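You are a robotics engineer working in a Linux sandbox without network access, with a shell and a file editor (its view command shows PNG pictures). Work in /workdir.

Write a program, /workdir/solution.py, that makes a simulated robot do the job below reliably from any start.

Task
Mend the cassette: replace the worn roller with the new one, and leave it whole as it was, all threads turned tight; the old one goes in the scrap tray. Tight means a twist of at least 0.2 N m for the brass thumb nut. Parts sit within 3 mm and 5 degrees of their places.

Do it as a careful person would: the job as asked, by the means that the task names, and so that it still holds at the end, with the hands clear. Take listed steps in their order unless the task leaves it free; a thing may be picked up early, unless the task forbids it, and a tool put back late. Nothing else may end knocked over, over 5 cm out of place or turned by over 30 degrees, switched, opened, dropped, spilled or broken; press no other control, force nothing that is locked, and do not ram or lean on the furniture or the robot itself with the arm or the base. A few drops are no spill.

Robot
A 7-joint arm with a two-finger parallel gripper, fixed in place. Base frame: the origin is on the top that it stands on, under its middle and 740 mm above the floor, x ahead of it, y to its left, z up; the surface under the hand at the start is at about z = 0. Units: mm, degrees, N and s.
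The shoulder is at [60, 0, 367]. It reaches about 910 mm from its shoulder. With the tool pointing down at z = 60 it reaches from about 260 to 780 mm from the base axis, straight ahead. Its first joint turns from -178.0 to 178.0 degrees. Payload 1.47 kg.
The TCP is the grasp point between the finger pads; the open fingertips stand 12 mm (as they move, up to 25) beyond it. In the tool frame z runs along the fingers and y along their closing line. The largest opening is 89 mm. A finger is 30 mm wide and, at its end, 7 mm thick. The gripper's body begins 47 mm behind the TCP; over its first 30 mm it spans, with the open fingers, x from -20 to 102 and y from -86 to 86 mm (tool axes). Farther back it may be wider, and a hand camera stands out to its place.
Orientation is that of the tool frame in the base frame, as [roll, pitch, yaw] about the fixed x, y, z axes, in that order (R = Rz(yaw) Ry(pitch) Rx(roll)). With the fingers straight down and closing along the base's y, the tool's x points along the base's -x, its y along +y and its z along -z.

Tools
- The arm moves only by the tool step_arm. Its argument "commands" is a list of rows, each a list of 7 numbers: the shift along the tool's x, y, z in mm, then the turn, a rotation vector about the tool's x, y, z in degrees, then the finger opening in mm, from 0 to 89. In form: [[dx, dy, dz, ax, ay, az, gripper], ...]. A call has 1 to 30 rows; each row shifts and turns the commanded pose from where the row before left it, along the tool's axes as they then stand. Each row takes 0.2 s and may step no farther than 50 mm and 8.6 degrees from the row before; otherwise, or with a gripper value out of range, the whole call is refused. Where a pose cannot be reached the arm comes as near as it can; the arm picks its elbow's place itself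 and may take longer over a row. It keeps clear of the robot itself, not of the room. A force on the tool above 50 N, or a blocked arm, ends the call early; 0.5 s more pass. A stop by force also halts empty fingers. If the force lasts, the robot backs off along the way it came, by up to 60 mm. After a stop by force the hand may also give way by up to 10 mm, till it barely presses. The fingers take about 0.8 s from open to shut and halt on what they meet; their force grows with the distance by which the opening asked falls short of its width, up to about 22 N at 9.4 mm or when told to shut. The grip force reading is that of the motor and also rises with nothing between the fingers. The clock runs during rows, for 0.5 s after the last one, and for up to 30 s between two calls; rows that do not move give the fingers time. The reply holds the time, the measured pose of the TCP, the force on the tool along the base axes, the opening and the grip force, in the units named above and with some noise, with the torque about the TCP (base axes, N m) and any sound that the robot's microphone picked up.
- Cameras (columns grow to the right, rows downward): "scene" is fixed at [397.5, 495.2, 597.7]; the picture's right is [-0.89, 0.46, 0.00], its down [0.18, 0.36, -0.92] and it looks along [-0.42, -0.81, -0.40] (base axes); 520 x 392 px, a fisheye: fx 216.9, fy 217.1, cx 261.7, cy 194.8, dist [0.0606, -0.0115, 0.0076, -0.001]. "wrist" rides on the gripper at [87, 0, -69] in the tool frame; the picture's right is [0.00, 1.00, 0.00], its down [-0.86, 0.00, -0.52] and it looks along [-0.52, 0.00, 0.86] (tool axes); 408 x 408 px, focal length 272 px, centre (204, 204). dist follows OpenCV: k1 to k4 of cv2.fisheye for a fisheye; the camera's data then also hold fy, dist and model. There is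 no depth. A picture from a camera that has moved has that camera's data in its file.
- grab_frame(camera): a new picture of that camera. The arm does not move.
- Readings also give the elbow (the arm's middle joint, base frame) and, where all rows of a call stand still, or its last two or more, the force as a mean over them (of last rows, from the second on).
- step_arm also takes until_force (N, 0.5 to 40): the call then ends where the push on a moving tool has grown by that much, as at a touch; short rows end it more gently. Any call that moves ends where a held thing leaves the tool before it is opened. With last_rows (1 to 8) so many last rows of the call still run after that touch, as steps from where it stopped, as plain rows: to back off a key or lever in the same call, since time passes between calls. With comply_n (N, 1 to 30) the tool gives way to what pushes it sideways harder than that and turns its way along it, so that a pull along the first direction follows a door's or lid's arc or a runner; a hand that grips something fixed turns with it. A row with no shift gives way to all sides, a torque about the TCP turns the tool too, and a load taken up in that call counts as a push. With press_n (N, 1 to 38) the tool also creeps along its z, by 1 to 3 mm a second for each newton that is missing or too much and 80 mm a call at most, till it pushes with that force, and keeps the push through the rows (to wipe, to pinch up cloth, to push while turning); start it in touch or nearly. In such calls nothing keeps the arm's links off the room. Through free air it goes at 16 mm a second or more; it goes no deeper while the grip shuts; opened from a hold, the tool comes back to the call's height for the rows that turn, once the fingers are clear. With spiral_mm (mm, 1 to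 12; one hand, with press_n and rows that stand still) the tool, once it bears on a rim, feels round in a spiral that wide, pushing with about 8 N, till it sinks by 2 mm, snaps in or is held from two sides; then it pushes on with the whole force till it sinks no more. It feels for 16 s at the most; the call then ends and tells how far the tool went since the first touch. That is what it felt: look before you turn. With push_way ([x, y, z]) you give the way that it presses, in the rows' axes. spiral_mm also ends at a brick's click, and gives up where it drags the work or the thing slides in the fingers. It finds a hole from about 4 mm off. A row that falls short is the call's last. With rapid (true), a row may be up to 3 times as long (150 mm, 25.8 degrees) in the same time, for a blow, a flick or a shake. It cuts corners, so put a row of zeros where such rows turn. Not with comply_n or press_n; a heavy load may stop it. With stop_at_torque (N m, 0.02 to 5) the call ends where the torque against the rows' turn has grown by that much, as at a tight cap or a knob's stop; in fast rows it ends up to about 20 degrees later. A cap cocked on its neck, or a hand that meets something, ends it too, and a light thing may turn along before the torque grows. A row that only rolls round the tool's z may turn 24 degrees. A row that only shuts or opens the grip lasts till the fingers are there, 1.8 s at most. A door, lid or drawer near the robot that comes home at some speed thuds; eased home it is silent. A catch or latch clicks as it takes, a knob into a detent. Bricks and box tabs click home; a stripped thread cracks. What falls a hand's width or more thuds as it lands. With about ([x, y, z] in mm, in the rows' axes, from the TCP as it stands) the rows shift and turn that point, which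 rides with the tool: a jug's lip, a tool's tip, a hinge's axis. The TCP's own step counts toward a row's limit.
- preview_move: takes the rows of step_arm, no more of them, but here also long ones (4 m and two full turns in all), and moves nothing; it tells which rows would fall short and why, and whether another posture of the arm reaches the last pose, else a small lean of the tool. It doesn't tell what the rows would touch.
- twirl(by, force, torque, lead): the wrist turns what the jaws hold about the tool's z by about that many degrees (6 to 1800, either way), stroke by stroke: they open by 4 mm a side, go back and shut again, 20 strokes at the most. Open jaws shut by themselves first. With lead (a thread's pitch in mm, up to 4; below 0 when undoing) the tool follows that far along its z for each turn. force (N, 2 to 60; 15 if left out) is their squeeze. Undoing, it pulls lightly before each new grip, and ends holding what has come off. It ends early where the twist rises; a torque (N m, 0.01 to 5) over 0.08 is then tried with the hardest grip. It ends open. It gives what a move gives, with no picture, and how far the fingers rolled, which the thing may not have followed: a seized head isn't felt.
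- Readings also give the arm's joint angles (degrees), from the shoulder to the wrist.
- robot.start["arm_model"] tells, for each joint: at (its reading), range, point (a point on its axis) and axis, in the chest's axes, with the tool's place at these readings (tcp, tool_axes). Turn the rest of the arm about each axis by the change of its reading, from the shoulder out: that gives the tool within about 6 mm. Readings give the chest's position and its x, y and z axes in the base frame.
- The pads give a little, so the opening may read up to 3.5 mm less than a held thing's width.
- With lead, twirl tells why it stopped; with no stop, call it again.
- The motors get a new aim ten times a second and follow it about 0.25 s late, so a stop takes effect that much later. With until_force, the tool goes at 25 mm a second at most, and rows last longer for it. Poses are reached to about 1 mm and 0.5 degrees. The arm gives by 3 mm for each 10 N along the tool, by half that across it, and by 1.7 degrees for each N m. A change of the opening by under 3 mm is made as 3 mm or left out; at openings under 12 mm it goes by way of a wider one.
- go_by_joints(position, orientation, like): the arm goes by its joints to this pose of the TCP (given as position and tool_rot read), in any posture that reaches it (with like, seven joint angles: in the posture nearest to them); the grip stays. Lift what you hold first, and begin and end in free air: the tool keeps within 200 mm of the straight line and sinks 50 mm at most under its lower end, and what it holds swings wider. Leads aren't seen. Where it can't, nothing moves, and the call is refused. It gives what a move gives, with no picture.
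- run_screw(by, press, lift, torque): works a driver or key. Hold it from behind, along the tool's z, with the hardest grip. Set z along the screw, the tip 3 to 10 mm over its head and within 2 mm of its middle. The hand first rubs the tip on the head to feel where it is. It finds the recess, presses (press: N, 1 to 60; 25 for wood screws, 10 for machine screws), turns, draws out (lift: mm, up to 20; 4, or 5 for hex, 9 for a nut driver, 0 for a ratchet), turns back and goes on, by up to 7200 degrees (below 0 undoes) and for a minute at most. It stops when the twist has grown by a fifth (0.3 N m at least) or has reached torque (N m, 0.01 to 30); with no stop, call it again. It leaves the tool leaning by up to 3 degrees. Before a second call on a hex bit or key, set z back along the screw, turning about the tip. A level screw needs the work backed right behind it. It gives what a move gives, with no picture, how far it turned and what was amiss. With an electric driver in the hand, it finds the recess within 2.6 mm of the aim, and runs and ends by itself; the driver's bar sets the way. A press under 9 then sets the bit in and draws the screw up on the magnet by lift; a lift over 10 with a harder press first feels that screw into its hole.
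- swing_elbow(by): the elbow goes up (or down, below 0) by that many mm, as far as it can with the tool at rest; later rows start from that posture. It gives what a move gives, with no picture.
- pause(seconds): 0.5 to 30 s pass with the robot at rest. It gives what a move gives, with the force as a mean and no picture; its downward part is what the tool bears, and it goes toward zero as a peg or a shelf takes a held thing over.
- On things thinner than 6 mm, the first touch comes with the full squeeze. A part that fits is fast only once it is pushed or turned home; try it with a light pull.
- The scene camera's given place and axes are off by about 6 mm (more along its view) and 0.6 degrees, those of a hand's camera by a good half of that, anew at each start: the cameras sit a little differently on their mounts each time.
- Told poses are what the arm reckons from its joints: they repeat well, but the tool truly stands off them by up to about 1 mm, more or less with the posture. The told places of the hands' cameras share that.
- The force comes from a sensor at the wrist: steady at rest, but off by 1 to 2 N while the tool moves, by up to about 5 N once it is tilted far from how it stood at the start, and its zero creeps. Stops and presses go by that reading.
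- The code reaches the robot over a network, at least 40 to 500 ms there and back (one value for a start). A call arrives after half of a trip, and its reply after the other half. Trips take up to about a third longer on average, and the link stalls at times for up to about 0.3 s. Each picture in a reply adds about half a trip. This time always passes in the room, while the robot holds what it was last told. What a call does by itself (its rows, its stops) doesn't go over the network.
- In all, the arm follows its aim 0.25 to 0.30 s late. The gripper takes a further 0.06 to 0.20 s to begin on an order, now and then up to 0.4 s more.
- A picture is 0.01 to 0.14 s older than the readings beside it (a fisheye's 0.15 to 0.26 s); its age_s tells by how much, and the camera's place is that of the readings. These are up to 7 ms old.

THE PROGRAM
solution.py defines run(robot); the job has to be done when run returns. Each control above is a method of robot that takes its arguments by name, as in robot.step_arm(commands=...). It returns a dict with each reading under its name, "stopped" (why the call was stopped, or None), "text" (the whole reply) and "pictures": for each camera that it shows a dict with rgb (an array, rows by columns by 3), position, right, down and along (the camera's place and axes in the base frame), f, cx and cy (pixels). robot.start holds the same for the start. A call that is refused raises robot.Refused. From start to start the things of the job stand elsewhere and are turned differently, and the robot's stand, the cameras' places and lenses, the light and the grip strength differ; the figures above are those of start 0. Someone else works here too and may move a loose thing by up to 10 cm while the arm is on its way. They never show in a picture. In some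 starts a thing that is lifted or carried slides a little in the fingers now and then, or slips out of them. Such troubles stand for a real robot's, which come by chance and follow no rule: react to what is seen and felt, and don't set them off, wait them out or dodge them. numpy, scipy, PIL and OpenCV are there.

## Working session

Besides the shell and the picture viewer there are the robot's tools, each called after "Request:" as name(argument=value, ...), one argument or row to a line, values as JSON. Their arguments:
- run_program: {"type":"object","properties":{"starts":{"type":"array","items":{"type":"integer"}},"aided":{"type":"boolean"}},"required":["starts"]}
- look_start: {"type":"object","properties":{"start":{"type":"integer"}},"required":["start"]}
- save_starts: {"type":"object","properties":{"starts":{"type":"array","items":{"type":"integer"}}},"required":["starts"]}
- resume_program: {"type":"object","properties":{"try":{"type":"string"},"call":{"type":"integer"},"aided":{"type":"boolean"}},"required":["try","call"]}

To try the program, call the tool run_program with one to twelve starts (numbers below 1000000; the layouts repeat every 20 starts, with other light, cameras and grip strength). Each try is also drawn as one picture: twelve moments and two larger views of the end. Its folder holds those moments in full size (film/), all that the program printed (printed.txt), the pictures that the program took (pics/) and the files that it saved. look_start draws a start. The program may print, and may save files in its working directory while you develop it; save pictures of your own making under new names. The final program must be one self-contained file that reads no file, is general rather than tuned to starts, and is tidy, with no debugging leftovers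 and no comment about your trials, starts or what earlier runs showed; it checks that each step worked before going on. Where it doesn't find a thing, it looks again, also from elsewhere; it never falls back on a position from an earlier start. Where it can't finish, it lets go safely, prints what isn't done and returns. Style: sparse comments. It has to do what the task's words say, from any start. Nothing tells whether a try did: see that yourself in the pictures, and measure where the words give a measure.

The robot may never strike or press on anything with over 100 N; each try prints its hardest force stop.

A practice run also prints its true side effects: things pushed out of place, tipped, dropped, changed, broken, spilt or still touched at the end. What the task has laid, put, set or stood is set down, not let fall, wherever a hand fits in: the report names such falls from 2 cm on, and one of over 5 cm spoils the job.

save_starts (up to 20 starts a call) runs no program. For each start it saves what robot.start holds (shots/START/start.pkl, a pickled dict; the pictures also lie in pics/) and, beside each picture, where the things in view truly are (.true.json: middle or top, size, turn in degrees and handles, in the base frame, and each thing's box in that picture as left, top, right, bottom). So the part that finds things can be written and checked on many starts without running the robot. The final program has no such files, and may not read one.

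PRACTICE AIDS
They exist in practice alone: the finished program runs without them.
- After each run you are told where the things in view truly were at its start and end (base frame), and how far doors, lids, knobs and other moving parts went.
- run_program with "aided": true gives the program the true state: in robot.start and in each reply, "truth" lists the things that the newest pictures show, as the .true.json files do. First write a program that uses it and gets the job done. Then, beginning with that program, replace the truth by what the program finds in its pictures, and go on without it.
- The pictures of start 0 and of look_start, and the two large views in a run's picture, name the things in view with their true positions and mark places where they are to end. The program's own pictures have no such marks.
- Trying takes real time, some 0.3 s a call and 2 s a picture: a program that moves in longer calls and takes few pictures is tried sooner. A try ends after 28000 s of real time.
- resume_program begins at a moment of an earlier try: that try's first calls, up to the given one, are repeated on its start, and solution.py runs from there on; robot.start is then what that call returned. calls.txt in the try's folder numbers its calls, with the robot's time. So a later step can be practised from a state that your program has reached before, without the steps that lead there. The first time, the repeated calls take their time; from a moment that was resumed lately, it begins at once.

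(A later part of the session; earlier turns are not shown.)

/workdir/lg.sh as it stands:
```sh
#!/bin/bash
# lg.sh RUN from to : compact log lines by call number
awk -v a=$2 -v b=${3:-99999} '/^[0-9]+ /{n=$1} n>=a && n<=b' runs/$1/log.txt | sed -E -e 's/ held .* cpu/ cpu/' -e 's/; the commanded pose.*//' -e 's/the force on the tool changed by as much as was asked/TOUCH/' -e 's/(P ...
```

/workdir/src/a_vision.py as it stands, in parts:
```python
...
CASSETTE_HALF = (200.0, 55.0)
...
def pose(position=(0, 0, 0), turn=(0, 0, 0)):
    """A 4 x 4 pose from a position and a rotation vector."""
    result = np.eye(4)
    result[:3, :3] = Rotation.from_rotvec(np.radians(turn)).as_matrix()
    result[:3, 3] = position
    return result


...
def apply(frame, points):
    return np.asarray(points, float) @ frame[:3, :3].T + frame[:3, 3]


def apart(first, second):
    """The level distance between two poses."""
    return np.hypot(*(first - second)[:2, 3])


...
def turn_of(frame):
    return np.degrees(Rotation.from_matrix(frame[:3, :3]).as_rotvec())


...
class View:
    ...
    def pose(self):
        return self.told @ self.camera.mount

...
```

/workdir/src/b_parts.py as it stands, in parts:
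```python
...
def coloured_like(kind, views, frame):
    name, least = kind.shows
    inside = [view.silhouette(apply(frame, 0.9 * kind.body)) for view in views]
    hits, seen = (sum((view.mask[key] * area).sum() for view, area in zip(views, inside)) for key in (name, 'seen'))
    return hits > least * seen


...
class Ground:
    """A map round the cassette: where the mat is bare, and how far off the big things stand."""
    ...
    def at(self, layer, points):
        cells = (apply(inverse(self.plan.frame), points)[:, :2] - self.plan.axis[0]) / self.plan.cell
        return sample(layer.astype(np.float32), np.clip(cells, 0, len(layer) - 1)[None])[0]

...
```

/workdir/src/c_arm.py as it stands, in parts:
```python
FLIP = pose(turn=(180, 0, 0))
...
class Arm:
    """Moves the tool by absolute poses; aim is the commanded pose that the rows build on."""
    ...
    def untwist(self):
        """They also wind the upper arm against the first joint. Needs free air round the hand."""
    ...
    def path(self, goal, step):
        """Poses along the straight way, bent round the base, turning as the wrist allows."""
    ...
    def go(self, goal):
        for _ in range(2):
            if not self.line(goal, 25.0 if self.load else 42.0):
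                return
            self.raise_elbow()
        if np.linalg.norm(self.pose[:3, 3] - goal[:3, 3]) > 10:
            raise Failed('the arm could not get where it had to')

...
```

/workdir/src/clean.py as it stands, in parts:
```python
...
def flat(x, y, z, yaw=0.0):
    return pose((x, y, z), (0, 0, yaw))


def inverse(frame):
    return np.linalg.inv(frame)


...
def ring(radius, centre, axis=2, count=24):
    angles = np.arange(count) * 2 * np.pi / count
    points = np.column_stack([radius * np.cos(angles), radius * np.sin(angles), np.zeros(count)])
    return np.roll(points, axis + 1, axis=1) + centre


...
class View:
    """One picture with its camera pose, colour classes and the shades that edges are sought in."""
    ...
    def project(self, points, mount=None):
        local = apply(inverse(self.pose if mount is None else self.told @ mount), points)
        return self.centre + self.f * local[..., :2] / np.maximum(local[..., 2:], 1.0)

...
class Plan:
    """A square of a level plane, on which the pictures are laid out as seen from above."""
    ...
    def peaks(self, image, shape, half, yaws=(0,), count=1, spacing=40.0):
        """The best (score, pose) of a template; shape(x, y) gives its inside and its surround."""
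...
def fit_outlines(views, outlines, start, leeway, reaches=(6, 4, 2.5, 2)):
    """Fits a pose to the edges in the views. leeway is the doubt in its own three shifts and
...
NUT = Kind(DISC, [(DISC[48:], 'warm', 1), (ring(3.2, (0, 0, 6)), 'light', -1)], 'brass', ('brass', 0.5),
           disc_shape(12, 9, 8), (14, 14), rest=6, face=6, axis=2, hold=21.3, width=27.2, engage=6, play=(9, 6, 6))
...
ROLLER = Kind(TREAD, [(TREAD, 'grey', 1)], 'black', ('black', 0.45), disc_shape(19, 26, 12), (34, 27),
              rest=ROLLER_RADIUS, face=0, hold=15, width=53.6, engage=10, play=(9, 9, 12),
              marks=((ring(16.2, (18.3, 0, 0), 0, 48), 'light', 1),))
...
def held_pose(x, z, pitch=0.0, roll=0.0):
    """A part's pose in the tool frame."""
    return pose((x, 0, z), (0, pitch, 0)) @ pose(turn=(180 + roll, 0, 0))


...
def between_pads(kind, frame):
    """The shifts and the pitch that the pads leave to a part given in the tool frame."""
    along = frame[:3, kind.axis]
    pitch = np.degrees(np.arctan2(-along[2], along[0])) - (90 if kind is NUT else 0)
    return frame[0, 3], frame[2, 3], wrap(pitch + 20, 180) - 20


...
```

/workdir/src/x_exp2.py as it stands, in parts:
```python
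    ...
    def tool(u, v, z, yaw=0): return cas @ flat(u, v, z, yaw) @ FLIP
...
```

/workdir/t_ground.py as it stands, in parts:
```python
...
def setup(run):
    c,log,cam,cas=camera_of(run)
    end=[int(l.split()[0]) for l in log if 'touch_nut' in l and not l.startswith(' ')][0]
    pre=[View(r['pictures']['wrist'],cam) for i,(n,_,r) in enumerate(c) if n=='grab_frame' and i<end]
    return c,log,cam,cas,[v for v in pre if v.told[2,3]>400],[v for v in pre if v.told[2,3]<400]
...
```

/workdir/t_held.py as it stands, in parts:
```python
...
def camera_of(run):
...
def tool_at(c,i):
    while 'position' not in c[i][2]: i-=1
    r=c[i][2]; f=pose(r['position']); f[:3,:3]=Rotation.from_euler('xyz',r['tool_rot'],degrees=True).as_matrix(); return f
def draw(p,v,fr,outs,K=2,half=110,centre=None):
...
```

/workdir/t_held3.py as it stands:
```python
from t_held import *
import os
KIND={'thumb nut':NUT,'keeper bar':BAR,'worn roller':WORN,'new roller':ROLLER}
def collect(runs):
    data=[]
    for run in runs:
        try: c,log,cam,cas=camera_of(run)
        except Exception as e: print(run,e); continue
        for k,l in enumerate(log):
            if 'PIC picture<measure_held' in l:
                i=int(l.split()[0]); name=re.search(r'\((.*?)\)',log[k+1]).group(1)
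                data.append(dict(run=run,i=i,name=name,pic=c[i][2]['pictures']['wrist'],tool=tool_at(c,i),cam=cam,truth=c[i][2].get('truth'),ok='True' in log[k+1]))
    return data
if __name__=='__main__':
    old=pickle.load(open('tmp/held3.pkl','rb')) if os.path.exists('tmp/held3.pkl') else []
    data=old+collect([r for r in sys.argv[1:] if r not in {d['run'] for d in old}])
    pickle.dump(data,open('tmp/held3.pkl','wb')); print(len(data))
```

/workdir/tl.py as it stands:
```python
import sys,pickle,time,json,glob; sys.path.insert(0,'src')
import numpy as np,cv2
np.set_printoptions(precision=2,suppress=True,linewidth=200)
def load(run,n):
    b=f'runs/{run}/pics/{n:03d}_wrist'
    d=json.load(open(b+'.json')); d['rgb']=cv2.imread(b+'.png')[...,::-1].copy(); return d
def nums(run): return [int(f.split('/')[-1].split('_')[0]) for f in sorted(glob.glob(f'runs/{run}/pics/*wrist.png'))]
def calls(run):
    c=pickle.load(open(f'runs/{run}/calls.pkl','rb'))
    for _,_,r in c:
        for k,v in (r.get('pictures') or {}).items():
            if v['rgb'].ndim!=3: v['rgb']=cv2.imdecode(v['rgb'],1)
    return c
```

```bash
cd /workdir; grep -n "left the tool\|## \(attempt\|sight\|search\|drag\|screw_on\|insert\|unscrew\)" runs/018_start6/log.txt | sed -E 's/ held .* cpu/ cpu/' | cut -c1-170
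```

```text
77:  ## unscrew (thumb nut) -> True cpu 0.1
88:  ## attempt (thumb nut) -> True cpu 0.2
118:  ## unscrew (thumb nut) -> True cpu 0.1
130:  ## attempt (thumb nut) -> True cpu 0.2
151:  ## attempt (keeper bar) -> True cpu 0.1
171:  ## attempt (keeper bar) -> True cpu 0.1
207:  ## attempt (worn roller) -> True cpu 0.1
234:  ## insert (new roller) -> True cpu 0.0
237:  ## attempt (new roller) -> True cpu 0.2
266:  ## insert (keeper bar) -> True cpu 0.1
269:  ## attempt (keeper bar) -> True cpu 0.6
288:  ## insert (keeper bar) -> True cpu 0.1
291:  ## attempt (keeper bar) -> True cpu 0.5
315:  ## insert (thumb nut) -> True cpu 0.1
358:  ## screw_on (thumb nut) -> True cpu 0.2
359:  ## attempt (thumb nut) -> True cpu 0.5
371:299 t598 go<rise<lift<pick_up 4 [387.0, 105.1, 108.7] [180.0, 0.1, 30.0] F [-0.3, -0.3, 0.3] M 0.01 w 0.0 22.4 j [18, 5, 0, 155, 0, 19, -12] stopped in row 4: the hel
376:  ## attempt (thumb nut) -> False cpu 0.3
387:  ## sight (thumb nut) -> <[377.1 137.7   6.6] y-0.1> cpu 0.4
402:  ## insert (thumb nut) -> False cpu 0.2
403:  ## screw_on (thumb nut) -> False cpu 0.2
415:  ## attempt (thumb nut) -> False cpu 1.2
434:  ## insert (thumb nut) -> False cpu 0.2
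435:  ## screw_on (thumb nut) -> False cpu 0.2
446:  ## attempt (thumb nut) -> False cpu 0.7
465:  ## insert (thumb nut) -> False cpu 0.2
466:  ## screw_on (thumb nut) -> False cpu 0.2
477:  ## attempt (thumb nut) -> False cpu 0.7
496:  ## insert (thumb nut) -> False cpu 0.2
497:  ## screw_on (thumb nut) -> False cpu 0.2
508:  ## attempt (thumb nut) -> False cpu 0.9
527:  ## insert (thumb nut) -> False cpu 0.2
528:  ## screw_on (thumb nut) -> False cpu 0.2
540:  ## attempt (thumb nut) -> False cpu 0.6
553:426 t789 go<rise<lift<pick_up 4 [392.6, 108.6, 101.3] [-179.9, -0.2, 30.0] F [-0.7, -0.1, 0.4] M 0.01 w 0.0 21.9 j [4, 8, 12, 153, -5, 17, -8] stopped in row 4: the h
558:  ## attempt (thumb nut) -> False cpu 0.3
569:  ## sight (thumb nut) -> <[448.9  86.9   6.6] y-136.4> cpu 0.4
588:  ## insert (thumb nut) -> False cpu 0.2
589:  ## screw_on (thumb nut) -> False cpu 0.2
601:  ## attempt (thumb nut) -> False cpu 1.1
```

```bash
cd /workdir; W=200 ./lg.sh 018_start6 294 335;  W=200 ./lg.sh 018_start5 63 135 | grep -v look_around
```

```text
294 t588 grip<close_on 1 [386.8, 104.9, 160.6] [-179.8, 0.2, 30.0] F [-0.35, -0.32, 0.29] M 0.01 w 39.2 0.1 j [18, -4, -1, 154, 0, 30, -12] 
295 t589 go<travel<close_on 1 [387.0, 105.0, 122.8] [-179.9, 0.2, 30.0] F [-0.7, -0.4, 0.3] M 0.01 w 39.2 0.0 j [18, 2, -1, 154, 0, 22, -12] 
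296 t594 feel<close_on 17 [387.5, 105.5, 39.3] [-179.9, 0.2, 30.0] F [-0.1, -0.2, 0.5] M 0.02 w 39.2 0.1 j [18, 21, 0, 152, 0, 5, -12] 
297 t595 feel<close_on 6 [388.0, 105.0, 27.1] [180.0, 0.1, 30.1] F [-0.3, -0.4, 0.3] M 0.01 w 39.2 0.0 j [18, 24, 0, 151, 0, 3, -12] 
298 t597 grip<close_on 1 [388.1, 105.0, 27.3] [-179.9, 0.1, 30.0] F [-0.27, -0.36, 0.54] M 0.01 w 27.4 27.6 j [18, 24, 0, 151, 0, 3, -12] 
  ## close_on (thumb nut) -> True cpu 0.0
299 t598 go<rise<lift 4 [387.0, 105.1, 108.7] [180.0, 0.1, 30.0] F [-0.3, -0.3, 0.3] M 0.01 w 0.0 22.4 j [18, 5, 0, 155, 0, 19, -12] stopped in row 4: the held thing left the tool
300 t599 go<rise<lift 3 [387.1, 105.2, 108.7] [180.0, 0.1, 30.0] F [-0.27, -0.32, 0.45] M 0.02 w 0.0 22.6 j [18, 5, 0, 154, 0, 19, -12] 
  ## lift (thumb nut) RAISED Dropped()
301 t601 grip<let_go 1 [387.1, 105.2, 108.7] [180.0, 0.1, 30.0] F [-0.29, -0.33, 0.45] M 0.01 w 38.1 0.0 j [18, 5, 0, 154, 0, 19, -12] 
302 t602 go<rise<let_go 1 [386.0, 105.0, 122.8] [180.0, 0.1, 30.1] F [-0.2, -0.3, 0.1] M 0.01 w 38.1 0.1 j [18, 2, 0, 155, 0, 22, -12] 
  ## attempt (thumb nut) -> False cpu 0.3
303 t603 grip<look_around<find 1 [387.1, 105.1, 122.8] [180.0, 0.1, 30.1] F [-0.32, -0.32, 0.29] M 0.01 w 88.8 0.1 j [18, 2, 0, 155, 0, 22, -12] 
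304 t604 go<travel<look_around<find 2 [386.2, 104.6, 200.4] [180.0, -0.1, 30.1] F [-0.3, -0.5, 0.4] M 0.01 w 88.8 0.0 j [18, -12, 0, 153, 0, 39, -12] 
  ## sight (thumb nut) -> <[377.1 137.7   6.6] y-0.1> cpu 0.4
SIGHT 312 thumb nut truth [] err []
313 t614 grip<close_on 1 [386.6, 104.7, 200.3] [-179.9, 0.2, -119.0] F [-0.3, -0.24, 0.38] M 0.01 w 38.9 0.2 j [-1, -12, 19, 152, 6, 39, 131] 
314 t617 go<travel<close_on 16 [377.8, 138.0, 200.8] [179.9, -0.1, 0.0] F [-0.3, -0.3, 0.4] M 0.02 w 38.9 0.1 j [14, -11, 8, 152, 2, 39, 21] 
315 t618 go<travel<close_on 2 [377.2, 137.9, 123.1] [179.9, 0.0, -0.1] F [-0.1, -0.1, 0.4] M 0.0 w 38.9 0.1 j [13, 3, 9, 154, -1, 22, 24] 
316 t622 feel<close_on 17 [377.0, 137.8, 39.6] [179.9, 0.0, -0.2] F [-0.2, 0.0, 0.2] M 0.03 w 38.9 0.0 j [18, 22, 2, 152, -10, 6, 31] 
317 t624 feel<close_on 6 [376.6, 138.4, 27.1] [179.9, 0.0, -0.1] F [0.0, -0.1, 0.3] M 0.01 w 38.9 0.0 j [19, 24, 1, 151, -10, 3, 31] 
318 t626 grip<close_on 1 [376.5, 138.3, 27.1] [179.9, 0.0, -0.1] F [-0.05, -0.07, 0.51] M 0.01 w 26.3 28.1 j [19, 24, 1, 151, -10, 3, 31] 
  ## close_on (thumb nut) -> True cpu 0.0
319 t627 go<rise<lift 4 [376.8, 137.8, 109.0] [179.9, 0.0, -0.2] F [-0.4, -0.2, -0.2] M 0.01 w 26.3 27.7 j [13, 6, 9, 154, -3, 19, 26] 
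  ## lift (thumb nut) -> True cpu 0.0
320 t629 go<travel<insert<screw_on 7 [359.5, 297.4, 108.8] [-179.7, 0.0, 30.2] F [-0.9, -0.7, -0.4] M 0.02 w 26.3 28.1 j [25, 17, 17, 138, -11, 25, 22] 
321 PIC measure_held<insert<screw_on
  ## measure_held (thumb nut) -> False cpu 0.2
322 t630 go<rise<insert<screw_on 1 [359.7, 297.4, 108.7] [-179.7, 0.0, 30.2] F [-0.3, -0.27, -0.22] M 0.02 w 26.3 27.8 j [25, 17, 17, 138, -11, 25, 22] 
  ## insert (thumb nut) -> False cpu 0.2
  ## screw_on (thumb nut) -> False cpu 0.2
323 PIC measure_held<park
  ## measure_held (thumb nut) -> True cpu 0.2
324 t632 go<travel<park 1 [359.8, 297.0, 115.9] [-179.7, 0.0, 30.1] F [-0.2, -0.1, -0.1] M 0.01 w 26.3 28.0 j [25, 15, 18, 139, -10, 26, 22] 
325 t634 go<travel<park 8 [392.1, 107.7, 116.2] [180.0, 6.7, 30.2] F [-0.2, 0.0, 0.0] M 0.01 w 26.3 27.6 j [6, 7, 11, 148, -5, 30, -7] 
326 PIC measure_held<lower<park
  ## measure_held (thumb nut) -> True cpu 0.2
327 t638 feel<lower<park 14 [393.1, 109.1, 49.4] [180.0, 6.7, 30.2] F [-0.2, 0.0, 0.0] M 0.02 w 26.3 28.3 j [9, 21, 7, 146, -12, 19, -1] 
328 t642 feel<lower<park 17 [393.1, 108.7, 28.3] [180.0, 6.7, 30.2] F [-0.6, -0.4, 0.8] M 0.02 w 26.3 28.1 j [10, 25, 5, 145, -14, 16, 0] stopped in row 16: TOUCH
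329 t643 grip<let_go<lower<park 1 [393.2, 108.7, 28.3] [180.0, 6.7, 30.2] F [-0.38, -0.33, 0.58] M 0.01 w 36.6 0.1 j [10, 25, 5, 145, -14, 16, 0] 
330 t644 go<rise<let_go<lower<park 3 [401.4, 114.3, 122.3] [-180.0, 6.6, 30.1] F [-0.4, -0.3, -0.1] M 0.01 w 36.6 0.1 j [6, 8, 12, 146, -5, 32, -6] 
  ## lower (thumb nut) -> True cpu 0.2
  ## attempt (thumb nut) -> False cpu 1.2
331 t646 grip<look_from<find 1 [401.7, 114.3, 122.3] [-180.0, 6.6, 30.1] F [-0.29, -0.25, 0.32] M 0.01 w 88.8 0.1 j [6, 8, 12, 145, -5, 32, -6] 
332 t647 go<travel<look_from<find 1 [401.6, 113.5, 160.6] [-180.0, 6.5, 30.1] F [0.2, -0.3, 0.7] M 0.01 w 88.8 0.0 j [6, 1, 12, 145, -2, 39, -9] 
333 t648 go<travel<look_from<find 1 [384.0, 102.3, 160.8] [-179.8, -0.2, 30.2] F [-0.4, 0.0, 0.5] M 0.01 w 88.8 0.1 j [5, -5, 12, 155, 2, 30, -14] 
334 PIC look_from<find
  ## spot (thumb nut) -> <[392.8 108.4   6.6] y0.0> cpu 0.0
335 t649 grip<close_on 1 [383.7, 102.4, 160.6] [-179.8, 0.0, 30.2] F [-0.11, -0.15, 0.34] M 0.02 w 39.6 0.1 j [5, -5, 12, 155, 2, 30, -14] 
63 t135 unscrew 2 [247.5, 339.6, 91.2] [-179.7, 0.1, -134.6] F [0.2, -0.1, -0.3] M 0.0 w 38.3 0.1 j [26, 18, 31, 144, -27, 21, -144] 
64 t136 feel<centre_on<unscrew 1 [247.5, 339.7, 91.2] [-179.7, 0.1, -134.7] F [0.2, -0.2, -0.3] M 0.0 w 38.3 0.1 j [26, 18, 31, 144, -27, 21, -144] 
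65 t144 unscrew 29 [247.5, 339.6, 94.2] [-179.9, -0.1, -134.7] F [0.39, -0.12, -0.71] M 0.0 w 27.3 27.9 j [24, 17, 33, 144, -26, 22, -144] 
66 t146 feel<lift<unscrew 4 [247.4, 339.2, 104.3] [-179.9, -0.1, -134.8] F [0.1, 0.2, -0.2] M 0.0 w 0.0 20.4 j [22, 15, 35, 145, -23, 23, -146] stopped in row 4: the held thing left the tool
67 t147 feel<lift<unscrew 3 [247.4, 339.2, 104.2] [-179.9, -0.1, -134.8] F [0.13, 0.16, -0.14] M 0.0 w 0.0 20.1 j [22, 15, 35, 145, -23, 23, -146] 
  ## lift (thumb nut) RAISED Dropped()
  ## unscrew (thumb nut) RAISED Dropped()
68 t149 grip<let_go 1 [247.4, 339.2, 104.1] [-179.9, -0.1, -134.8] F [0.12, 0.14, -0.14] M 0.0 w 38.1 0.1 j [22, 15, 35, 145, -23, 23, -146] 
69 t150 go<rise<let_go 1 [247.1, 339.5, 122.0] [-179.9, -0.1, -134.8] F [0.0, -0.2, 0.0] M 0.0 w 38.1 0.1 j [19, 12, 39, 145, -18, 26, -150] 
  ## attempt (thumb nut) -> False cpu 0.1
  ## sight (thumb nut) -> <[247.4 339.4  74.6] y-179.7 X[-0.84 -0.   -0.54] Z[-0.54 -0.06  0.84]> cpu 0.5
SIGHT 81 thumb nut truth [([0.0, 31.0, 70.0], -51, 0)] err [-0.6, -0.6, 4.6]
82 t169 grip<close_on 1 [246.5, 339.6, 200.3] [179.8, -0.3, -74.6] F [0.23, -0.12, 0.11] M 0.01 w 39.2 0.0 j [42, -3, 19, 143, 1, 39, 134] 
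83 t176 go<travel<close_on 30 [246.7, 339.6, 199.9] [-180.0, -0.1, 149.3] F [0.2, 0.0, -0.2] M 0.01 w 39.2 0.1 j [48, -3, 12, 144, 1, 39, -89] 
84 t178 go<travel<close_on 5 [246.7, 339.6, 199.9] [179.9, -0.1, -173.2] F [-0.1, -0.1, 0.0] M 0.01 w 39.2 0.0 j [49, -3, 11, 144, 1, 39, -126] 
85 t179 go<travel<close_on 2 [246.9, 340.0, 126.2] [180.0, -0.2, -173.4] F [0.4, 0.1, 0.1] M 0.01 w 39.2 0.0 j [49, 8, 11, 146, -3, 25, -122] 
86 t180 feel<close_on 4 [247.3, 339.4, 108.5] [179.9, -0.1, -173.4] F [0.1, -0.3, 0.0] M 0.02 w 39.2 0.1 j [49, 11, 11, 146, -5, 22, -121] 
87 t183 feel<close_on 7 [246.9, 339.5, 96.0] [179.9, -0.1, -173.4] F [0.2, 0.1, 0.3] M 0.01 w 39.2 0.0 j [49, 14, 10, 146, -7, 20, -120] 
88 t184 grip<close_on 1 [246.9, 339.9, 96.4] [179.8, -0.1, -173.4] F [-0.05, 0.73, 0.45] M 0.01 w 27.5 28.6 j [49, 14, 10, 146, -6, 20, -120] 
  ## close_on (thumb nut) -> True cpu 0.0
89 t186 feel<lift 4 [246.8, 339.6, 96.1] [-180.0, -0.2, -173.4] F [-0.1, 0.4, 0.1] M 0.02 w 27.5 27.9 j [49, 14, 10, 145, -7, 20, -120] stopped in row 3: TOUCH
90 t187 feel<lift 1 [246.9, 339.8, 96.2] [179.9, -0.1, -173.4] F [-0.1, 0.1, 0.1] M 0.02 w 27.5 28.1 j [49, 14, 10, 145, -7, 20, -120] 
91 t188 grip<let_go<lift 1 [246.9, 339.9, 96.2] [179.9, -0.1, -173.4] F [-0.11, 0.09, -0.06] M 0.02 w 38.3 0.0 j [49, 14, 10, 145, -7, 20, -120] 
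92 t189 go<rise<let_go<lift 1 [247.0, 339.5, 123.5] [179.8, -0.1, -173.4] F [0.1, 0.1, 0.1] M 0.01 w 38.3 0.0 j [48, 9, 12, 146, -4, 24, -122] 
  ## lift (thumb nut) -> False cpu 0.0
  ## sight (thumb nut) -> <[248.4 339.8  75.6] y0.0 X[ 0.86  0.   -0.51] Z[0.51 0.01 0.86]> cpu 0.5
SIGHT 103 thumb nut truth [([0.0, 31.0, 70.0], -51, 0)] err [0.4, -0.2, 5.6]
104 t205 grip<close_on 1 [247.2, 339.8, 200.2] [179.9, -0.1, -75.2] F [-0.07, -0.08, 0.06] M 0.01 w 38.9 0.0 j [33, -3, 27, 143, 2, 39, 134] 
105 t206 untwist<travel<close_on 0 [247.3, 339.8, 200.3] [179.9, -0.1, -75.2] F [0.0, 0.0, 0.1] M 0.01 w 38.9 0.1 j [51, -3, 10, 143, 0, 39, 135] 
106 t210 go<travel<close_on 11 [248.2, 339.6, 200.1] [179.9, -0.1, 0.7] F [0.1, 0.0, 0.0] M 0.02 w 38.9 0.1 j [52, -3, 8, 143, 0, 39, 59] 
107 t211 go<travel<close_on 2 [248.3, 340.2, 126.9] [179.9, 0.0, 0.6] F [0.0, 0.7, 0.4] M 0.01 w 38.9 0.1 j [51, 8, 8, 145, -3, 25, 62] 
108 t213 feel<close_on 4 [248.4, 340.0, 109.2] [180.0, 0.0, 0.6] F [0.1, -0.2, 0.3] M 0.02 w 38.9 0.1 j [52, 11, 8, 146, -4, 22, 63] 
109 t215 feel<close_on 7 [248.5, 340.1, 97.5] [-179.9, 0.0, 0.6] F [0.1, 0.0, 0.1] M 0.01 w 38.9 0.1 j [52, 14, 7, 145, -5, 20, 64] 
110 t216 grip<close_on 1 [248.3, 339.8, 97.3] [180.0, 0.0, 0.6] F [0.01, -0.14, 0.21] M 0.02 w 27.3 27.9 j [52, 14, 7, 145, -5, 20, 64] 
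  ## close_on (thumb nut) -> True cpu 0.0
111 t218 feel<lift 4 [248.1, 339.6, 107.4] [180.0, 0.0, 0.5] F [0.3, -0.1, -0.4] M 0.01 w 27.3 28.0 j [52, 12, 8, 146, -4, 22, 63] 
112 t219 go<rise<lift 1 [248.4, 340.2, 116.6] [-179.9, 0.0, 0.5] F [-0.2, 0.4, -0.5] M 0.01 w 27.3 27.4 j [51, 10, 8, 146, -3, 23, 63] 
  ## lift (thumb nut) -> True cpu 0.0
  ## measure_held (thumb nut) -> False cpu 0.0
113 t222 go<travel<park 9 [37.8, 369.7, 116.6] [-179.8, -31.0, 0.1] F [2.1, -0.7, -1.2] M 0.07 w 27.3 28.2 j [95, 14, 11, 140, -48, 46, 146] 
  ## measure_held (thumb nut) -> False cpu 0.0
114 t225 feel<lower<park 13 [38.2, 370.2, 56.9] [-179.8, -30.9, 0.0] F [1.9, -1.3, -0.4] M 0.12 w 0.0 23.1 j [96, 25, 8, 137, -57, 41, 155] stopped in row 13: the held thing left the tool
115 t227 feel<lower<park 3 [38.2, 370.2, 56.9] [-179.8, -30.9, 0.1] F [1.81, -1.29, -0.74] M 0.12 w 0.0 22.7 j [96, 25, 8, 137, -57, 41, 155] 
  ## lower (thumb nut) RAISED Dropped()
116 t228 grip<let_go 1 [38.2, 370.2, 56.9] [-179.8, -30.9, 0.1] F [1.79, -1.29, -0.75] M 0.12 w 38.1 0.0 j [96, 25, 8, 137, -57, 41, 155] 
117 t230 go<rise<let_go 2 [-0.6, 369.4, 121.9] [-179.8, -30.8, 0.1] F [2.1, -1.1, -0.8] M 0.1 w 38.1 0.1 j [97, 15, 15, 137, -44, 49, 148] 
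  ## attempt (thumb nut) -> False cpu 1.3
  ## sight (thumb nut) -> <[103.6 373.2   6.5] y0.2> cpu 0.4
SIGHT 128 thumb nut truth [([34.0, 175.0, 6.0], 72, 180)] err [-0.4, -0.8, 0.5]
129 t246 grip<close_on 1 [49.9, 370.9, 199.9] [179.8, 0.0, -133.5] F [0.11, -0.07, -0.09] M 0.02 w 39.2 0.1 j [104, -6, -12, 147, -2, 38, -133] 
130 t251 go<travel<close_on 19 [103.2, 373.5, 200.9] [-180.0, 0.0, 90.0] F [0.0, -0.2, -0.2] M 0.02 w 38.9 0.1 j [86, -5, -3, 146, 0, 39, -6] 
131 t252 go<travel<close_on 2 [103.8, 373.9, 123.1] [-179.9, 0.1, 89.8] F [0.2, 0.0, 0.4] M 0.02 w 39.2 0.1 j [91, 7, -7, 148, 2, 24, -8] 
132 t256 feel<close_on 17 [103.9, 373.7, 39.2] [-180.0, 0.0, 90.0] F [0.1, 0.0, 0.0] M 0.03 w 38.9 0.0 j [87, 24, -2, 146, 7, 9, -12] 
133 t258 feel<close_on 6 [103.3, 373.6, 27.7] [-180.0, 0.0, 90.0] F [0.0, -0.1, 0.0] M 0.03 w 38.9 0.0 j [86, 27, -2, 145, 7, 7, -12] 
134 t260 grip<close_on 1 [103.2, 373.6, 27.6] [-180.0, 0.0, 90.0] F [-0.22, -0.05, 0.05] M 0.02 w 26.7 28.0 j [86, 27, -2, 145, 7, 7, -12] 
  ## close_on (thumb nut) -> True cpu 0.0
135 t262 go<rise<lift 4 [103.7, 373.3, 109.4] [-180.0, -0.1, 89.9] F [0.0, -0.1, -0.1] M 0.02 w 0.0 21.9 j [89, 10, -5, 148, 2, 21, -8] stopped in row 4: the held thing left the tool
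```

```bash
cd /workdir; python3 - <<'E'
from t_held import *
c,log,cam,cas=camera_of('018_start6')
ims=[]
def crop(c,i,centre,half=50,K=4):
    p=c[i][2]['pictures']['wrist']
    M=np.float32([[1/K,0,centre[0]-half],[0,1/K,centre[1]-half]])
    return cv2.warpAffine(p['rgb'][...,::-1],M,(2*half*K,2*half*K),flags=cv2.WARP_INVERSE_MAP|cv2.INTER_CUBIC).copy()
first=[int(l.split()[0]) for l in log if 'PIC picture<measure_held<insert<screw' in l]
for i in (first[0],321,323):
    v=View(c[i][2]['pictures']['wrist'],cam,np.zeros_like(cam.fingers)); tool=tool_at(c,i)
    fr,met=fit_outlines([v],NUT.outlines,tool@held_pose(0,21.3),(3,1,3,0,3,1),(9,6,4,2.5,2)); print(i,np.array(between_pads(NUT,inverse(tool)@fr)),met)
    ims.append(draw(c[i][2]['pictures']['wrist'],v,fr,NUT.outlines,K=4,half=50))
c,log,cam,cas=camera_of('018_start5')
idx=[i for i in range(70,82) if c[i][0]=='grab_frame']
for i in idx[:3]:
    v=View(c[i][2]['pictures']['wrist'],cam); ims.append(crop(c,i,v.project(np.array([248,340,70.]))))
cv2.imwrite('tmp/m.png',np.vstack([np.hstack(ims[:3]),np.hstack(ims[3:])]))
E
```

```text
242 [-1.02 20.42 -1.98] [0.67 1.  ]
321 [-3.1  25.04  7.14] [0.56 0.62]
323 [-3.   24.91  7.23] [0.56 0.69]
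```

View /workdir/tmp/m.png

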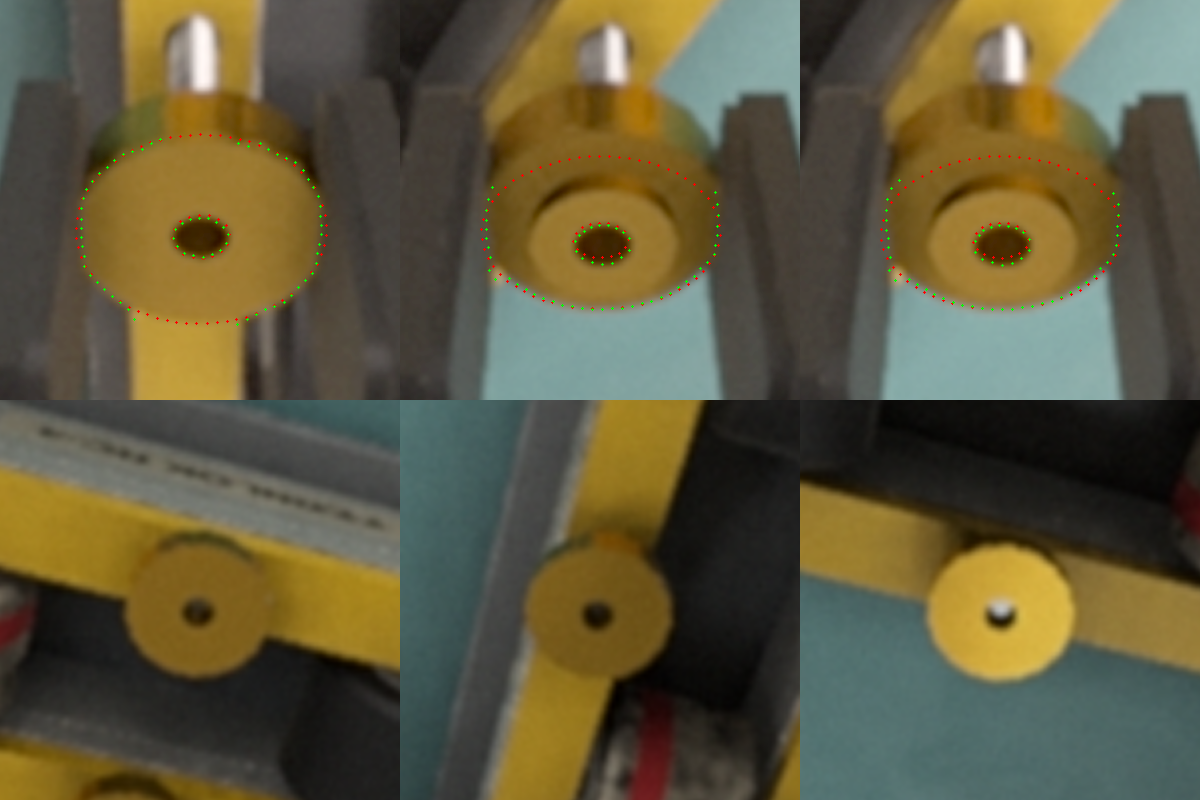

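```bash
cd /workdir; grep -n "## \(spot\|search\|sight\) (new" runs/018_start2/log.txt runs/016_start2/log.txt runs/014_start2/log.txt| cut -c1-150; python3 - <<'E'
from t_ground import *
c,log,cam,cas,wide,close=setup('018_start2')
kind=ROLLER; span=79
plan = Plan(flat(*cas[:2, 3], cas[2, 3] + 27), 550 + span, 4.0)
share,seen = plan.share(wide, kind.colour)
print([(round(s,2),g[:2,3]) for s,g in plan.peaks(share, kind.shape, span, kind.yaws, count=8, spacing=42)])
ims=[]
pics=[r['pictures']['wrist'] for n,_,r in c if n=='grab_frame'][:8]
for p,v in zip(pics,wide):
    im=p['rgb'][...,::-1].copy()
    for q,col in (((417,-76,27),(0,0,255)),((66,-167,27),(255,0,0))):
        cv2.circle(im,tuple(v.project(np.array(q,float)).astype(int).clip(-999,999).tolist()),20,col,1)
    ims.append(cv2.resize(im,(320,320),interpolation=cv2.INTER_AREA))
cv2.imwrite('tmp/m.png',np.vstack([np.hstack(ims[:4]),np.hstack(ims[4:8])]))
E
```

```text
runs/018_start2/log.txt:40:  ## spot (new roller) -> <[  66.2 -166.9   27.6] y1.7> held None cpu 0.4
runs/016_start2/log.txt:40:  ## spot (new roller) -> <[419.1 -74.7  27.6] y128.8> held None cpu 0.3
runs/014_start2/log.txt:41:  ## spot (new roller) -> <[419.06 -74.74  27.6 ] y128.4> held None cpu 0.3
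runs/014_start2/log.txt:180:  ## spot (new roller) -> <[418.37 -75.3   27.6 ] y127.2> held (-1.12,15.30,-0.10) cpu 0.0
runs/014_start2/log.txt:206:  ## spot (new roller) -> <[214.53 298.21  27.6 ] y44.9> held (-0.07,14.70,-0.10) cpu 0.0
runs/014_start2/log.txt:232:  ## spot (new roller) -> <[368.92 452.67  27.6 ] y44.3> held (-0.35,14.90,-0.10) cpu 0.0
runs/014_start2/log.txt:259:  ## spot (new roller) -> <[ 326.46 -163.89   27.6 ] y45.4> held (-0.04,14.40,-0.10) cpu 0.0
runs/014_start2/log.txt:286:  ## spot (new roller) -> <[503.33 452.51  27.6 ] y46.3> held (-0.16,14.10,-0.00) cpu 0.0
runs/014_start2/log.txt:312:  ## spot (new roller) -> <[256.06 423.62  27.6 ] y46.7> held (-1.39,15.90,-0.00) cpu 0.0
[(np.float64(0.97), array([421.75, -84.87])), (np.float64(0.86), array([  61.75, -176.87])), (np.float64(0.81), array([ 865.75, -224.87])), (np.float64(0.79), array([341.75,  83.13])), (np.float64(0.75), array([213.75,  19.13])), (np.float64(0.73), array([557.75, 299.13])), (np.float64(0.7), array([-114.25, -352.87])), (np.float64(0.68), array([1049.75,  211.13]))]
```

View /workdir/tmp/m.png

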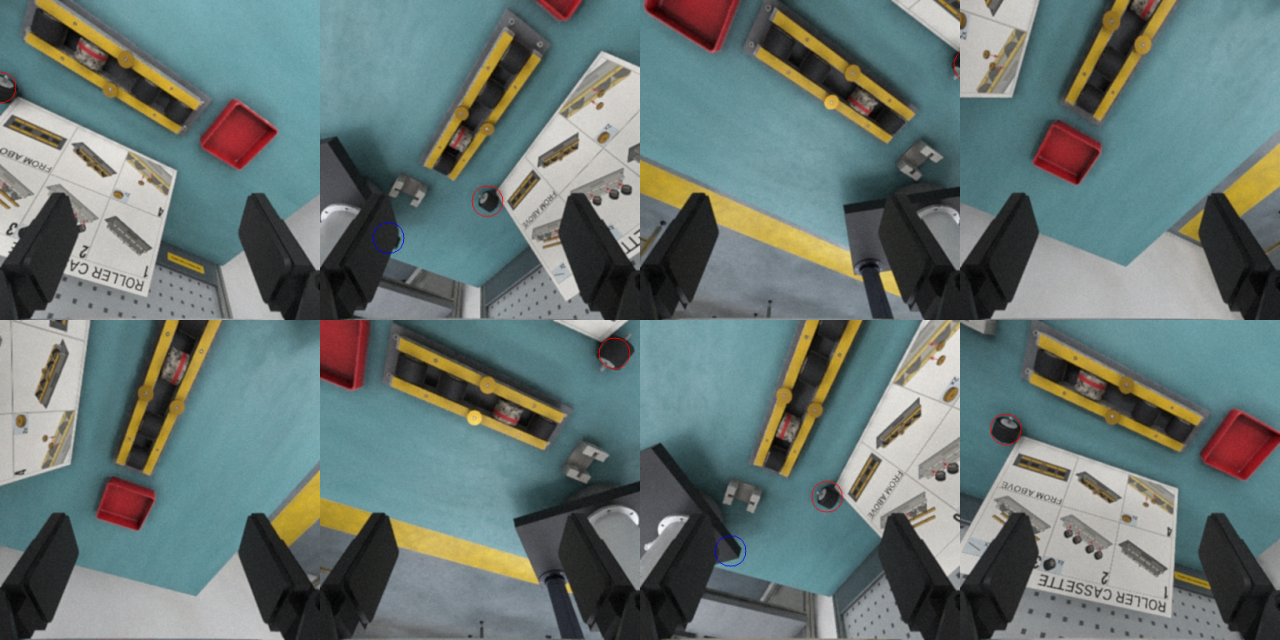

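```bash
cd /workdir; python3 - <<'E'
from t_ground import *
for run in ('018_start2','016_start2','018_start5','018_start6','018_start10','014_start0','014_start12','014_start15','014_start19'):
    c,log,cam,cas,wide,close=setup(run)
    g=Ground(wide,cas)
    kind=ROLLER; span=79
    plan = Plan(flat(*cas[:2, 3], cas[2, 3] + 27), 550 + span, 4.0)
    share,seen = plan.share(wide, kind.colour)
    T=[t['centre'] for _,_,r in c[:20] for t in r.get('truth') or [] if t['name']=='roller' and t['centre'][2]<40][:1]
    out=[]
    for s,guess in plan.peaks(share, kind.shape, span, kind.yaws, count=8, spacing=42):
        loc=apply(inverse(cas),guess[:3,3])
        if (np.abs(loc[:2])<CASSETTE_HALF).all() or apart(guess,cas)>550 or g.at(g.room,guess[None,:3,3])[0]<-25: continue
        fits=[fit_outlines(wide,kind.outlines,guess@flat(0,0,0,t),(8,8,.05,0,0,12),(8,6,4,2.5,2)) for t in range(0,180,30)]
        fr,met=max(fits,key=lambda f:f[1].sum())
        out.append((round(float(s),2),fr[:2,3].round().tolist(),round(float(met[0]),2),bool(coloured_like(kind,wide,fr))))
    print(run,T,out)
E
cat > src/x_exp3.py <<'E'

def run(robot):
    np.set_printoptions(precision=1, suppress=True, linewidth=200)
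    f = open('log.txt', 'w')
    def P(*a): print(*a, file=f, flush=True)
    arm = Arm(robot)
    first = True
    for r in (350, 420, 490, 560, 630):
        az = 15
        base = flat(60, 0, 0, az) @ pose((r, 0, 0))
        line = []
        for heading in (0, 45, 90, 135):
            up = base @ flat(0, 0, 120, heading) @ FLIP
            arm.go(up); arm.untwist()
            res = ''
            for lean in (52, -32):
                goal = base @ flat(0, 0, 0, heading) @ pose(turn=(0, -lean, 0)) @ pose((0, 0, 30)) @ FLIP
                chain = [arm.aim] + arm.path(goal, 42)
                ch = [inverse(a) @ b for a, b in zip(chain, chain[1:])]
                out = robot.preview_move(commands=[[*map(float, c[:3, 3]), *map(float, turn_of(c)), 40.0] for c in ch])
                if first: P({k: v for k, v in out.items() if k != 'truth'})
                first = False
                P(r, heading, lean, round(arm.wrist_angle), out['text'].replace('\n', ' | ')[:200])
E
cat src/a_vision.py src/b_parts.py src/c_arm.py src/x_exp3.py > solution.py
```

```text
018_start2 [[417.0, -76.0, 27.0]] [(0.97, [419.0, -74.0], 0.61, True), (0.75, [201.0, 32.0], 0.43, True)]
016_start2 [[417.0, -76.0, 27.0]] [(0.97, [419.0, -75.0], 0.64, True), (0.78, [204.0, 29.0], 0.41, True)]
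018_start5 [[380.0, 356.0, 27.0]] [(0.95, [379.0, 355.0], 0.67, True)]
018_start6 [[546.0, 444.0, 27.0]] [(0.99, [546.0, 444.0], 0.68, True)]
018_start10 [[658.0, 433.0, 27.0]] [(0.96, [659.0, 436.0], 0.96, True)]
014_start0 [[497.0, -184.0, 27.0]] [(1.0, [497.0, -182.0], 0.8, True)]
014_start12 [[280.0, -207.0, 27.0]] [(0.96, [280.0, -207.0], 0.9, True)]
014_start15 [[716.0, 365.0, 27.0]] [(0.96, [716.0, 366.0], 0.82, True)]
014_start19 [[11.0, -494.0, 27.0]] [(0.97, [10.0, -494.0], 0.73, True)]
```

Request:
resume_program(
  try="016_start6",
  call=140,
)

```text
start 6: the program ran to its end; ended at 355 s after 61 calls; force stops 0; side effects: none; picture: runs/019_start6/film.png
truly, at the start (base frame, mm): roller middle [220.0, 330.0, 44.0], turned 0.0 degrees; roller middle [300.0, 330.0, 44.0], turned 0.0 degrees; roller middle [546.0, 444.0, 27.0], turned -134.0 degrees; roller middle [500.0, 330.0, 44.0], turned 0.0 degrees; keeper bar middle [360.0, 298.0, 54.0], turned 0.0 degrees; keeper bar middle [360.0, 362.0, 54.0], turned 0.0 degrees; brass thumb nut middle [360.0, 298.0, 64.0], turned 0.0 degrees; brass thumb nut middle [360.0, 362.0, 64.0], turned 0.0 degrees; worn roller middle [420.0, 330.0, 44.0], turned 0.0 degrees; scrap tray top [60.0, 310.0, 4.0], turned 0.0 degrees; scrap tray middle [60.0, 310.0, 20.0], turned 0.0 degrees; leaflet middle [240.0, 555.0, 133.0], turned 17.0 degrees
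truly, at the end (base frame, mm):
```

```bash
cd /workdir; cut -c1-260 $(ls -d runs/019*)/log.txt
```

```text
{'stopped': None, 'text': "would fall short: row 7 (row 7: the arm would meet the robot's body; short by 11.0 mm and 6.0 degrees; another posture of the arm reaches the last pose)", 'would fall short': "row 7 (row 7: the arm would meet the robot's body; short 
350 0 52 -2 would fall short: row 7 (row 7: the arm would meet the robot's body; short by 11.0 mm and 6.0 degrees; another posture of the arm reaches the last pose)
350 0 -32 -2 every row is in reach
350 45 52 -46 every row is in reach
350 45 -32 -46 every row is in reach
350 90 52 -91 every row is in reach
350 90 -32 -91 every row is in reach
350 135 52 -135 every row is in reach
350 135 -32 -135 every row is in reach
420 0 52 -7 every row is in reach
420 0 -32 -7 every row is in reach
420 45 52 -48 every row is in reach
420 45 -32 -48 every row is in reach
420 90 52 -90 every row is in reach
420 90 -32 -90 every row is in reach
420 135 52 -133 every row is in reach
420 135 -32 -133 every row is in reach
490 0 52 -10 every row is in reach
490 0 -32 -10 every row is in reach
490 45 52 -50 every row is in reach
490 45 -32 -50 every row is in reach
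490 90 52 -91 every row is in reach
490 90 -32 -91 every row is in reach
490 135 52 -131 every row is in reach
490 135 -32 -131 every row is in reach
560 0 52 -11 every row is in reach
560 0 -32 -11 every row is in reach
560 45 52 -50 every row is in reach
560 45 -32 -50 every row is in reach
560 90 52 -91 every row is in reach
560 90 -32 -91 every row is in reach
560 135 52 -130 would fall short: row 6, 7 (row 6: the arm is stretched; short by 5.0 mm and 2.0 degrees; no clear posture reaches the last pose from here; it does with the tool turned by [1.0, -25.0, -17.0] degrees 
560 135 -32 -130 every row is in reach
630 0 52 -10 every row is in reach
630 0 -32 -10 would fall short: row 4, 5 (row 4: the arm is stretched; short by 20.0 mm and 6.0 degrees; no clear posture reaches the last pose from here; it does with the tool turned by [8.0, -29.0, 0.0] degrees a
630 45 52 -50 every row is in reach
630 45 -32 -50 would fall short: row 5 (row 5: the arm is stretched; short by 19.0 mm and 6.0 degrees; no clear posture reaches the last pose from here; it does with the tool turned by [26.0, -15.0, 0.0] degrees abo
630 90 52 -90 every row is in reach
630 90 -32 -90 every row is in reach
630 135 52 -130 would fall short: row 4, 5, 6, 7 (row 4: the arm is stretched; short by 8.0 mm and 4.0 degrees; no clear posture reaches the last pose from here)
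630 135 -32 -130 every row is in reach
```

```bash
cd /workdir; python3 t_held3.py 018_start5 018_start6 018_start10 018_start2; python3 - <<'E'
from t_held3 import *
data=[d for d in pickle.load(open('tmp/held3.pkl','rb')) if d['name']=='thumb nut']
def tilt(d):
    T=[t for t in d['truth'] or [] if t['name'].startswith('brass')]
    T=[t for t in T if np.linalg.norm(np.array(t['centre'])-d['tool'][:3,3])<40]
    return T[0]['tilt'] if T else None
hole=NUT.outlines[1]
rows=[]
for d in data:
    v=View(d['pic'],d['cam'],np.zeros_like(d['cam'].fingers))
    start=d['tool']@held_pose(0,21.3)
    fr,met=fit_outlines([v],NUT.outlines,start,(3,1,3,0,3,1),(9,6,4,2.5,2))
    res=[]
    for r,h in ((8.0,2),(8.5,2),(9,2)):
        outs=[(ring(13.9,(0,0,h),count=48),'warm',1),hole,(ring(r,(0,0,6),count=36),'light',1)]
        fr2,met2=fit_outlines([v],outs,start,(3,1,3,0,3,1),(9,6,4,2.5,2)); res.append(met2)
    rows.append((d['run'],d['i'],tilt(d),met,res))
for r in rows:
    if r[4][1][2]>0.15 or r[3].sum()<1.5: print(*r[:4],*r[4])
print(len(rows))
E
```

```text
227
013_start19 68 0 [0.64 1.  ] [0.68 0.06 0.  ] [0.66 0.12 0.15] [0.38 0.58 0.  ]
014_start6 88 0 [0.87 1.  ] [0.29 0.   0.39] [0.34 0.   0.37] [0.27 0.   0.33]
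014_start6 122 0 [0.71 0.06] [0.75 0.5  0.  ] [0.75 0.5  0.  ] [0.75 0.5  0.  ]
018_start5 156 180 [0.91 0.12] [0.91 1.   0.72] [0.98 1.   0.75] [0.97 0.69 0.47]
018_start5 158 175 [0.88 0.12] [0.88 1.   0.62] [0.98 0.69 0.61] [0.92 0.5  0.51]
018_start5 377 180 [0.3  0.88] [0.57 1.   0.67] [0.62 1.   0.66] [0.62 0.62 0.35]
018_start5 379 180 [0.26 0.88] [0.57 1.   0.64] [0.65 1.   0.66] [0.6  0.56 0.37]
018_start5 381 180 [0.89 0.12] [0.82 1.   0.62] [0.97 0.94 0.63] [0.89 0.62 0.4 ]
018_start5 397 180 [0.55 0.12] [0.56 1.   0.67] [0.62 0.94 0.66] [0.58 0.62 0.35]
018_start5 399 180 [0.56 0.12] [0.59 1.   0.67] [0.62 0.88 0.68] [0.6  0.62 0.35]
018_start5 401 180 [0.69 0.06] [0.83 1.   0.62] [0.86 0.88 0.63] [0.88 0.62 0.49]
018_start5 429 180 [0.33 1.  ] [0.56 1.   0.64] [0.63 1.   0.65] [0.62 0.62 0.35]
018_start5 431 180 [0.33 1.  ] [0.58 1.   0.67] [0.68 1.   0.65] [0.63 0.56 0.35]
018_start5 433 180 [0.94 0.12] [0.92 1.   0.66] [1.   1.   0.62] [0.94 0.62 0.51]
018_start5 448 180 [0.23 1.  ] [0.59 1.   0.67] [0.62 0.88 0.65] [0.6  0.56 0.35]
018_start5 450 180 [0.23 1.  ] [0.56 1.   0.67] [0.6  0.88 0.62] [0.6  0.56 0.37]
018_start5 452 180 [0.94 0.12] [0.85 1.   0.66] [0.95 0.81 0.62] [0.91 0.69 0.51]
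018_start5 467 180 [0.3  0.94] [0.55 1.   0.64] [0.62 0.94 0.65] [0.6  0.56 0.35]
018_start5 469 180 [0.28 0.94] [0.59 1.   0.64] [0.6  0.88 0.6 ] [0.6  0.69 0.35]
018_start5 472 173 [0.92 0.12] [0.91 0.88 0.62] [1.   0.69 0.59] [1.   0.56 0.56]
018_start6 71 0 [0.73 0.06] [0.75 0.5  0.  ] [0.75 0.5  0.  ] [0.75 0.5  0.  ]
018_start6 107 0 [0.7  0.06] [0.72 0.5  0.  ] [0.72 0.5  0.  ] [0.72 0.5  0.  ]
018_start6 321 179 [0.56 0.62] [0.66 1.   0.9 ] [0.74 1.   0.9 ] [0.68 0.81 0.44]
018_start6 323 179 [0.56 0.69] [0.67 1.   0.92] [0.74 1.   0.9 ] [0.74 0.88 0.42]
018_start6 326 173 [0.9  0.12] [0.84 1.   0.74] [0.98 1.   0.76] [1.   0.81 0.4 ]
018_start6 343 180 [0.48 0.75] [0.64 1.   0.9 ] [0.74 1.   0.9 ] [0.71 1.   0.35]
018_start6 345 180 [0.65 0.06] [0.68 1.   0.95] [0.74 1.   0.9 ] [0.69 0.88 0.44]
018_start6 347 171 [0.69 0.  ] [0.83 1.   0.82] [0.95 1.   0.85] [0.92 0.81 0.47]
018_start6 364 180 [0.68 0.06] [0.7  1.   0.87] [0.77 1.   0.88] [0.75 0.81 0.37]
018_start6 366 180 [0.65 0.06] [0.7 1.  0.9] [0.74 1.   0.88] [0.74 0.81 0.47]
018_start6 368 172 [0.71 0.  ] [0.85 1.   0.87] [0.94 1.   0.88] [0.91 0.75 0.51]
018_start6 385 180 [0.67 0.06] [0.72 1.   0.77] [0.77 1.   0.78] [0.75 0.62 0.47]
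018_start6 387 180 [0.68 0.06] [0.67 1.   0.79] [0.74 1.   0.8 ] [0.74 0.62 0.51]
018_start6 389 180 [0.91 0.06] [0.89 1.   0.77] [0.97 1.   0.85] [0.95 0.81 0.4 ]
018_start6 406 180 [0.68 0.06] [0.7  1.   0.87] [0.75 1.   0.88] [0.72 0.69 0.37]
018_start6 408 180 [0.41 0.69] [0.6  1.   0.82] [0.64 1.   0.82] [0.61 0.75 0.33]
018_start6 411 171 [0.38 0.69] [0.86 1.   0.79] [0.95 1.   0.8 ] [0.91 0.75 0.4 ]
018_start6 451 180 [0.64 0.06] [0.69 1.   0.85] [0.69 1.   0.83] [0.72 0.81 0.42]
018_start6 453 180 [0.67 0.06] [0.73 1.   0.87] [0.74 1.   0.88] [0.74 0.81 0.4 ]
018_start6 456 172 [0.91 0.06] [0.85 1.   0.9 ] [0.97 1.   0.88] [0.95 0.81 0.44]
018_start10 102 0 [0.91 1.  ] [0.91 0.06 0.02] [0.93 0.06 0.18] [0.94 0.06 0.33]
90
```

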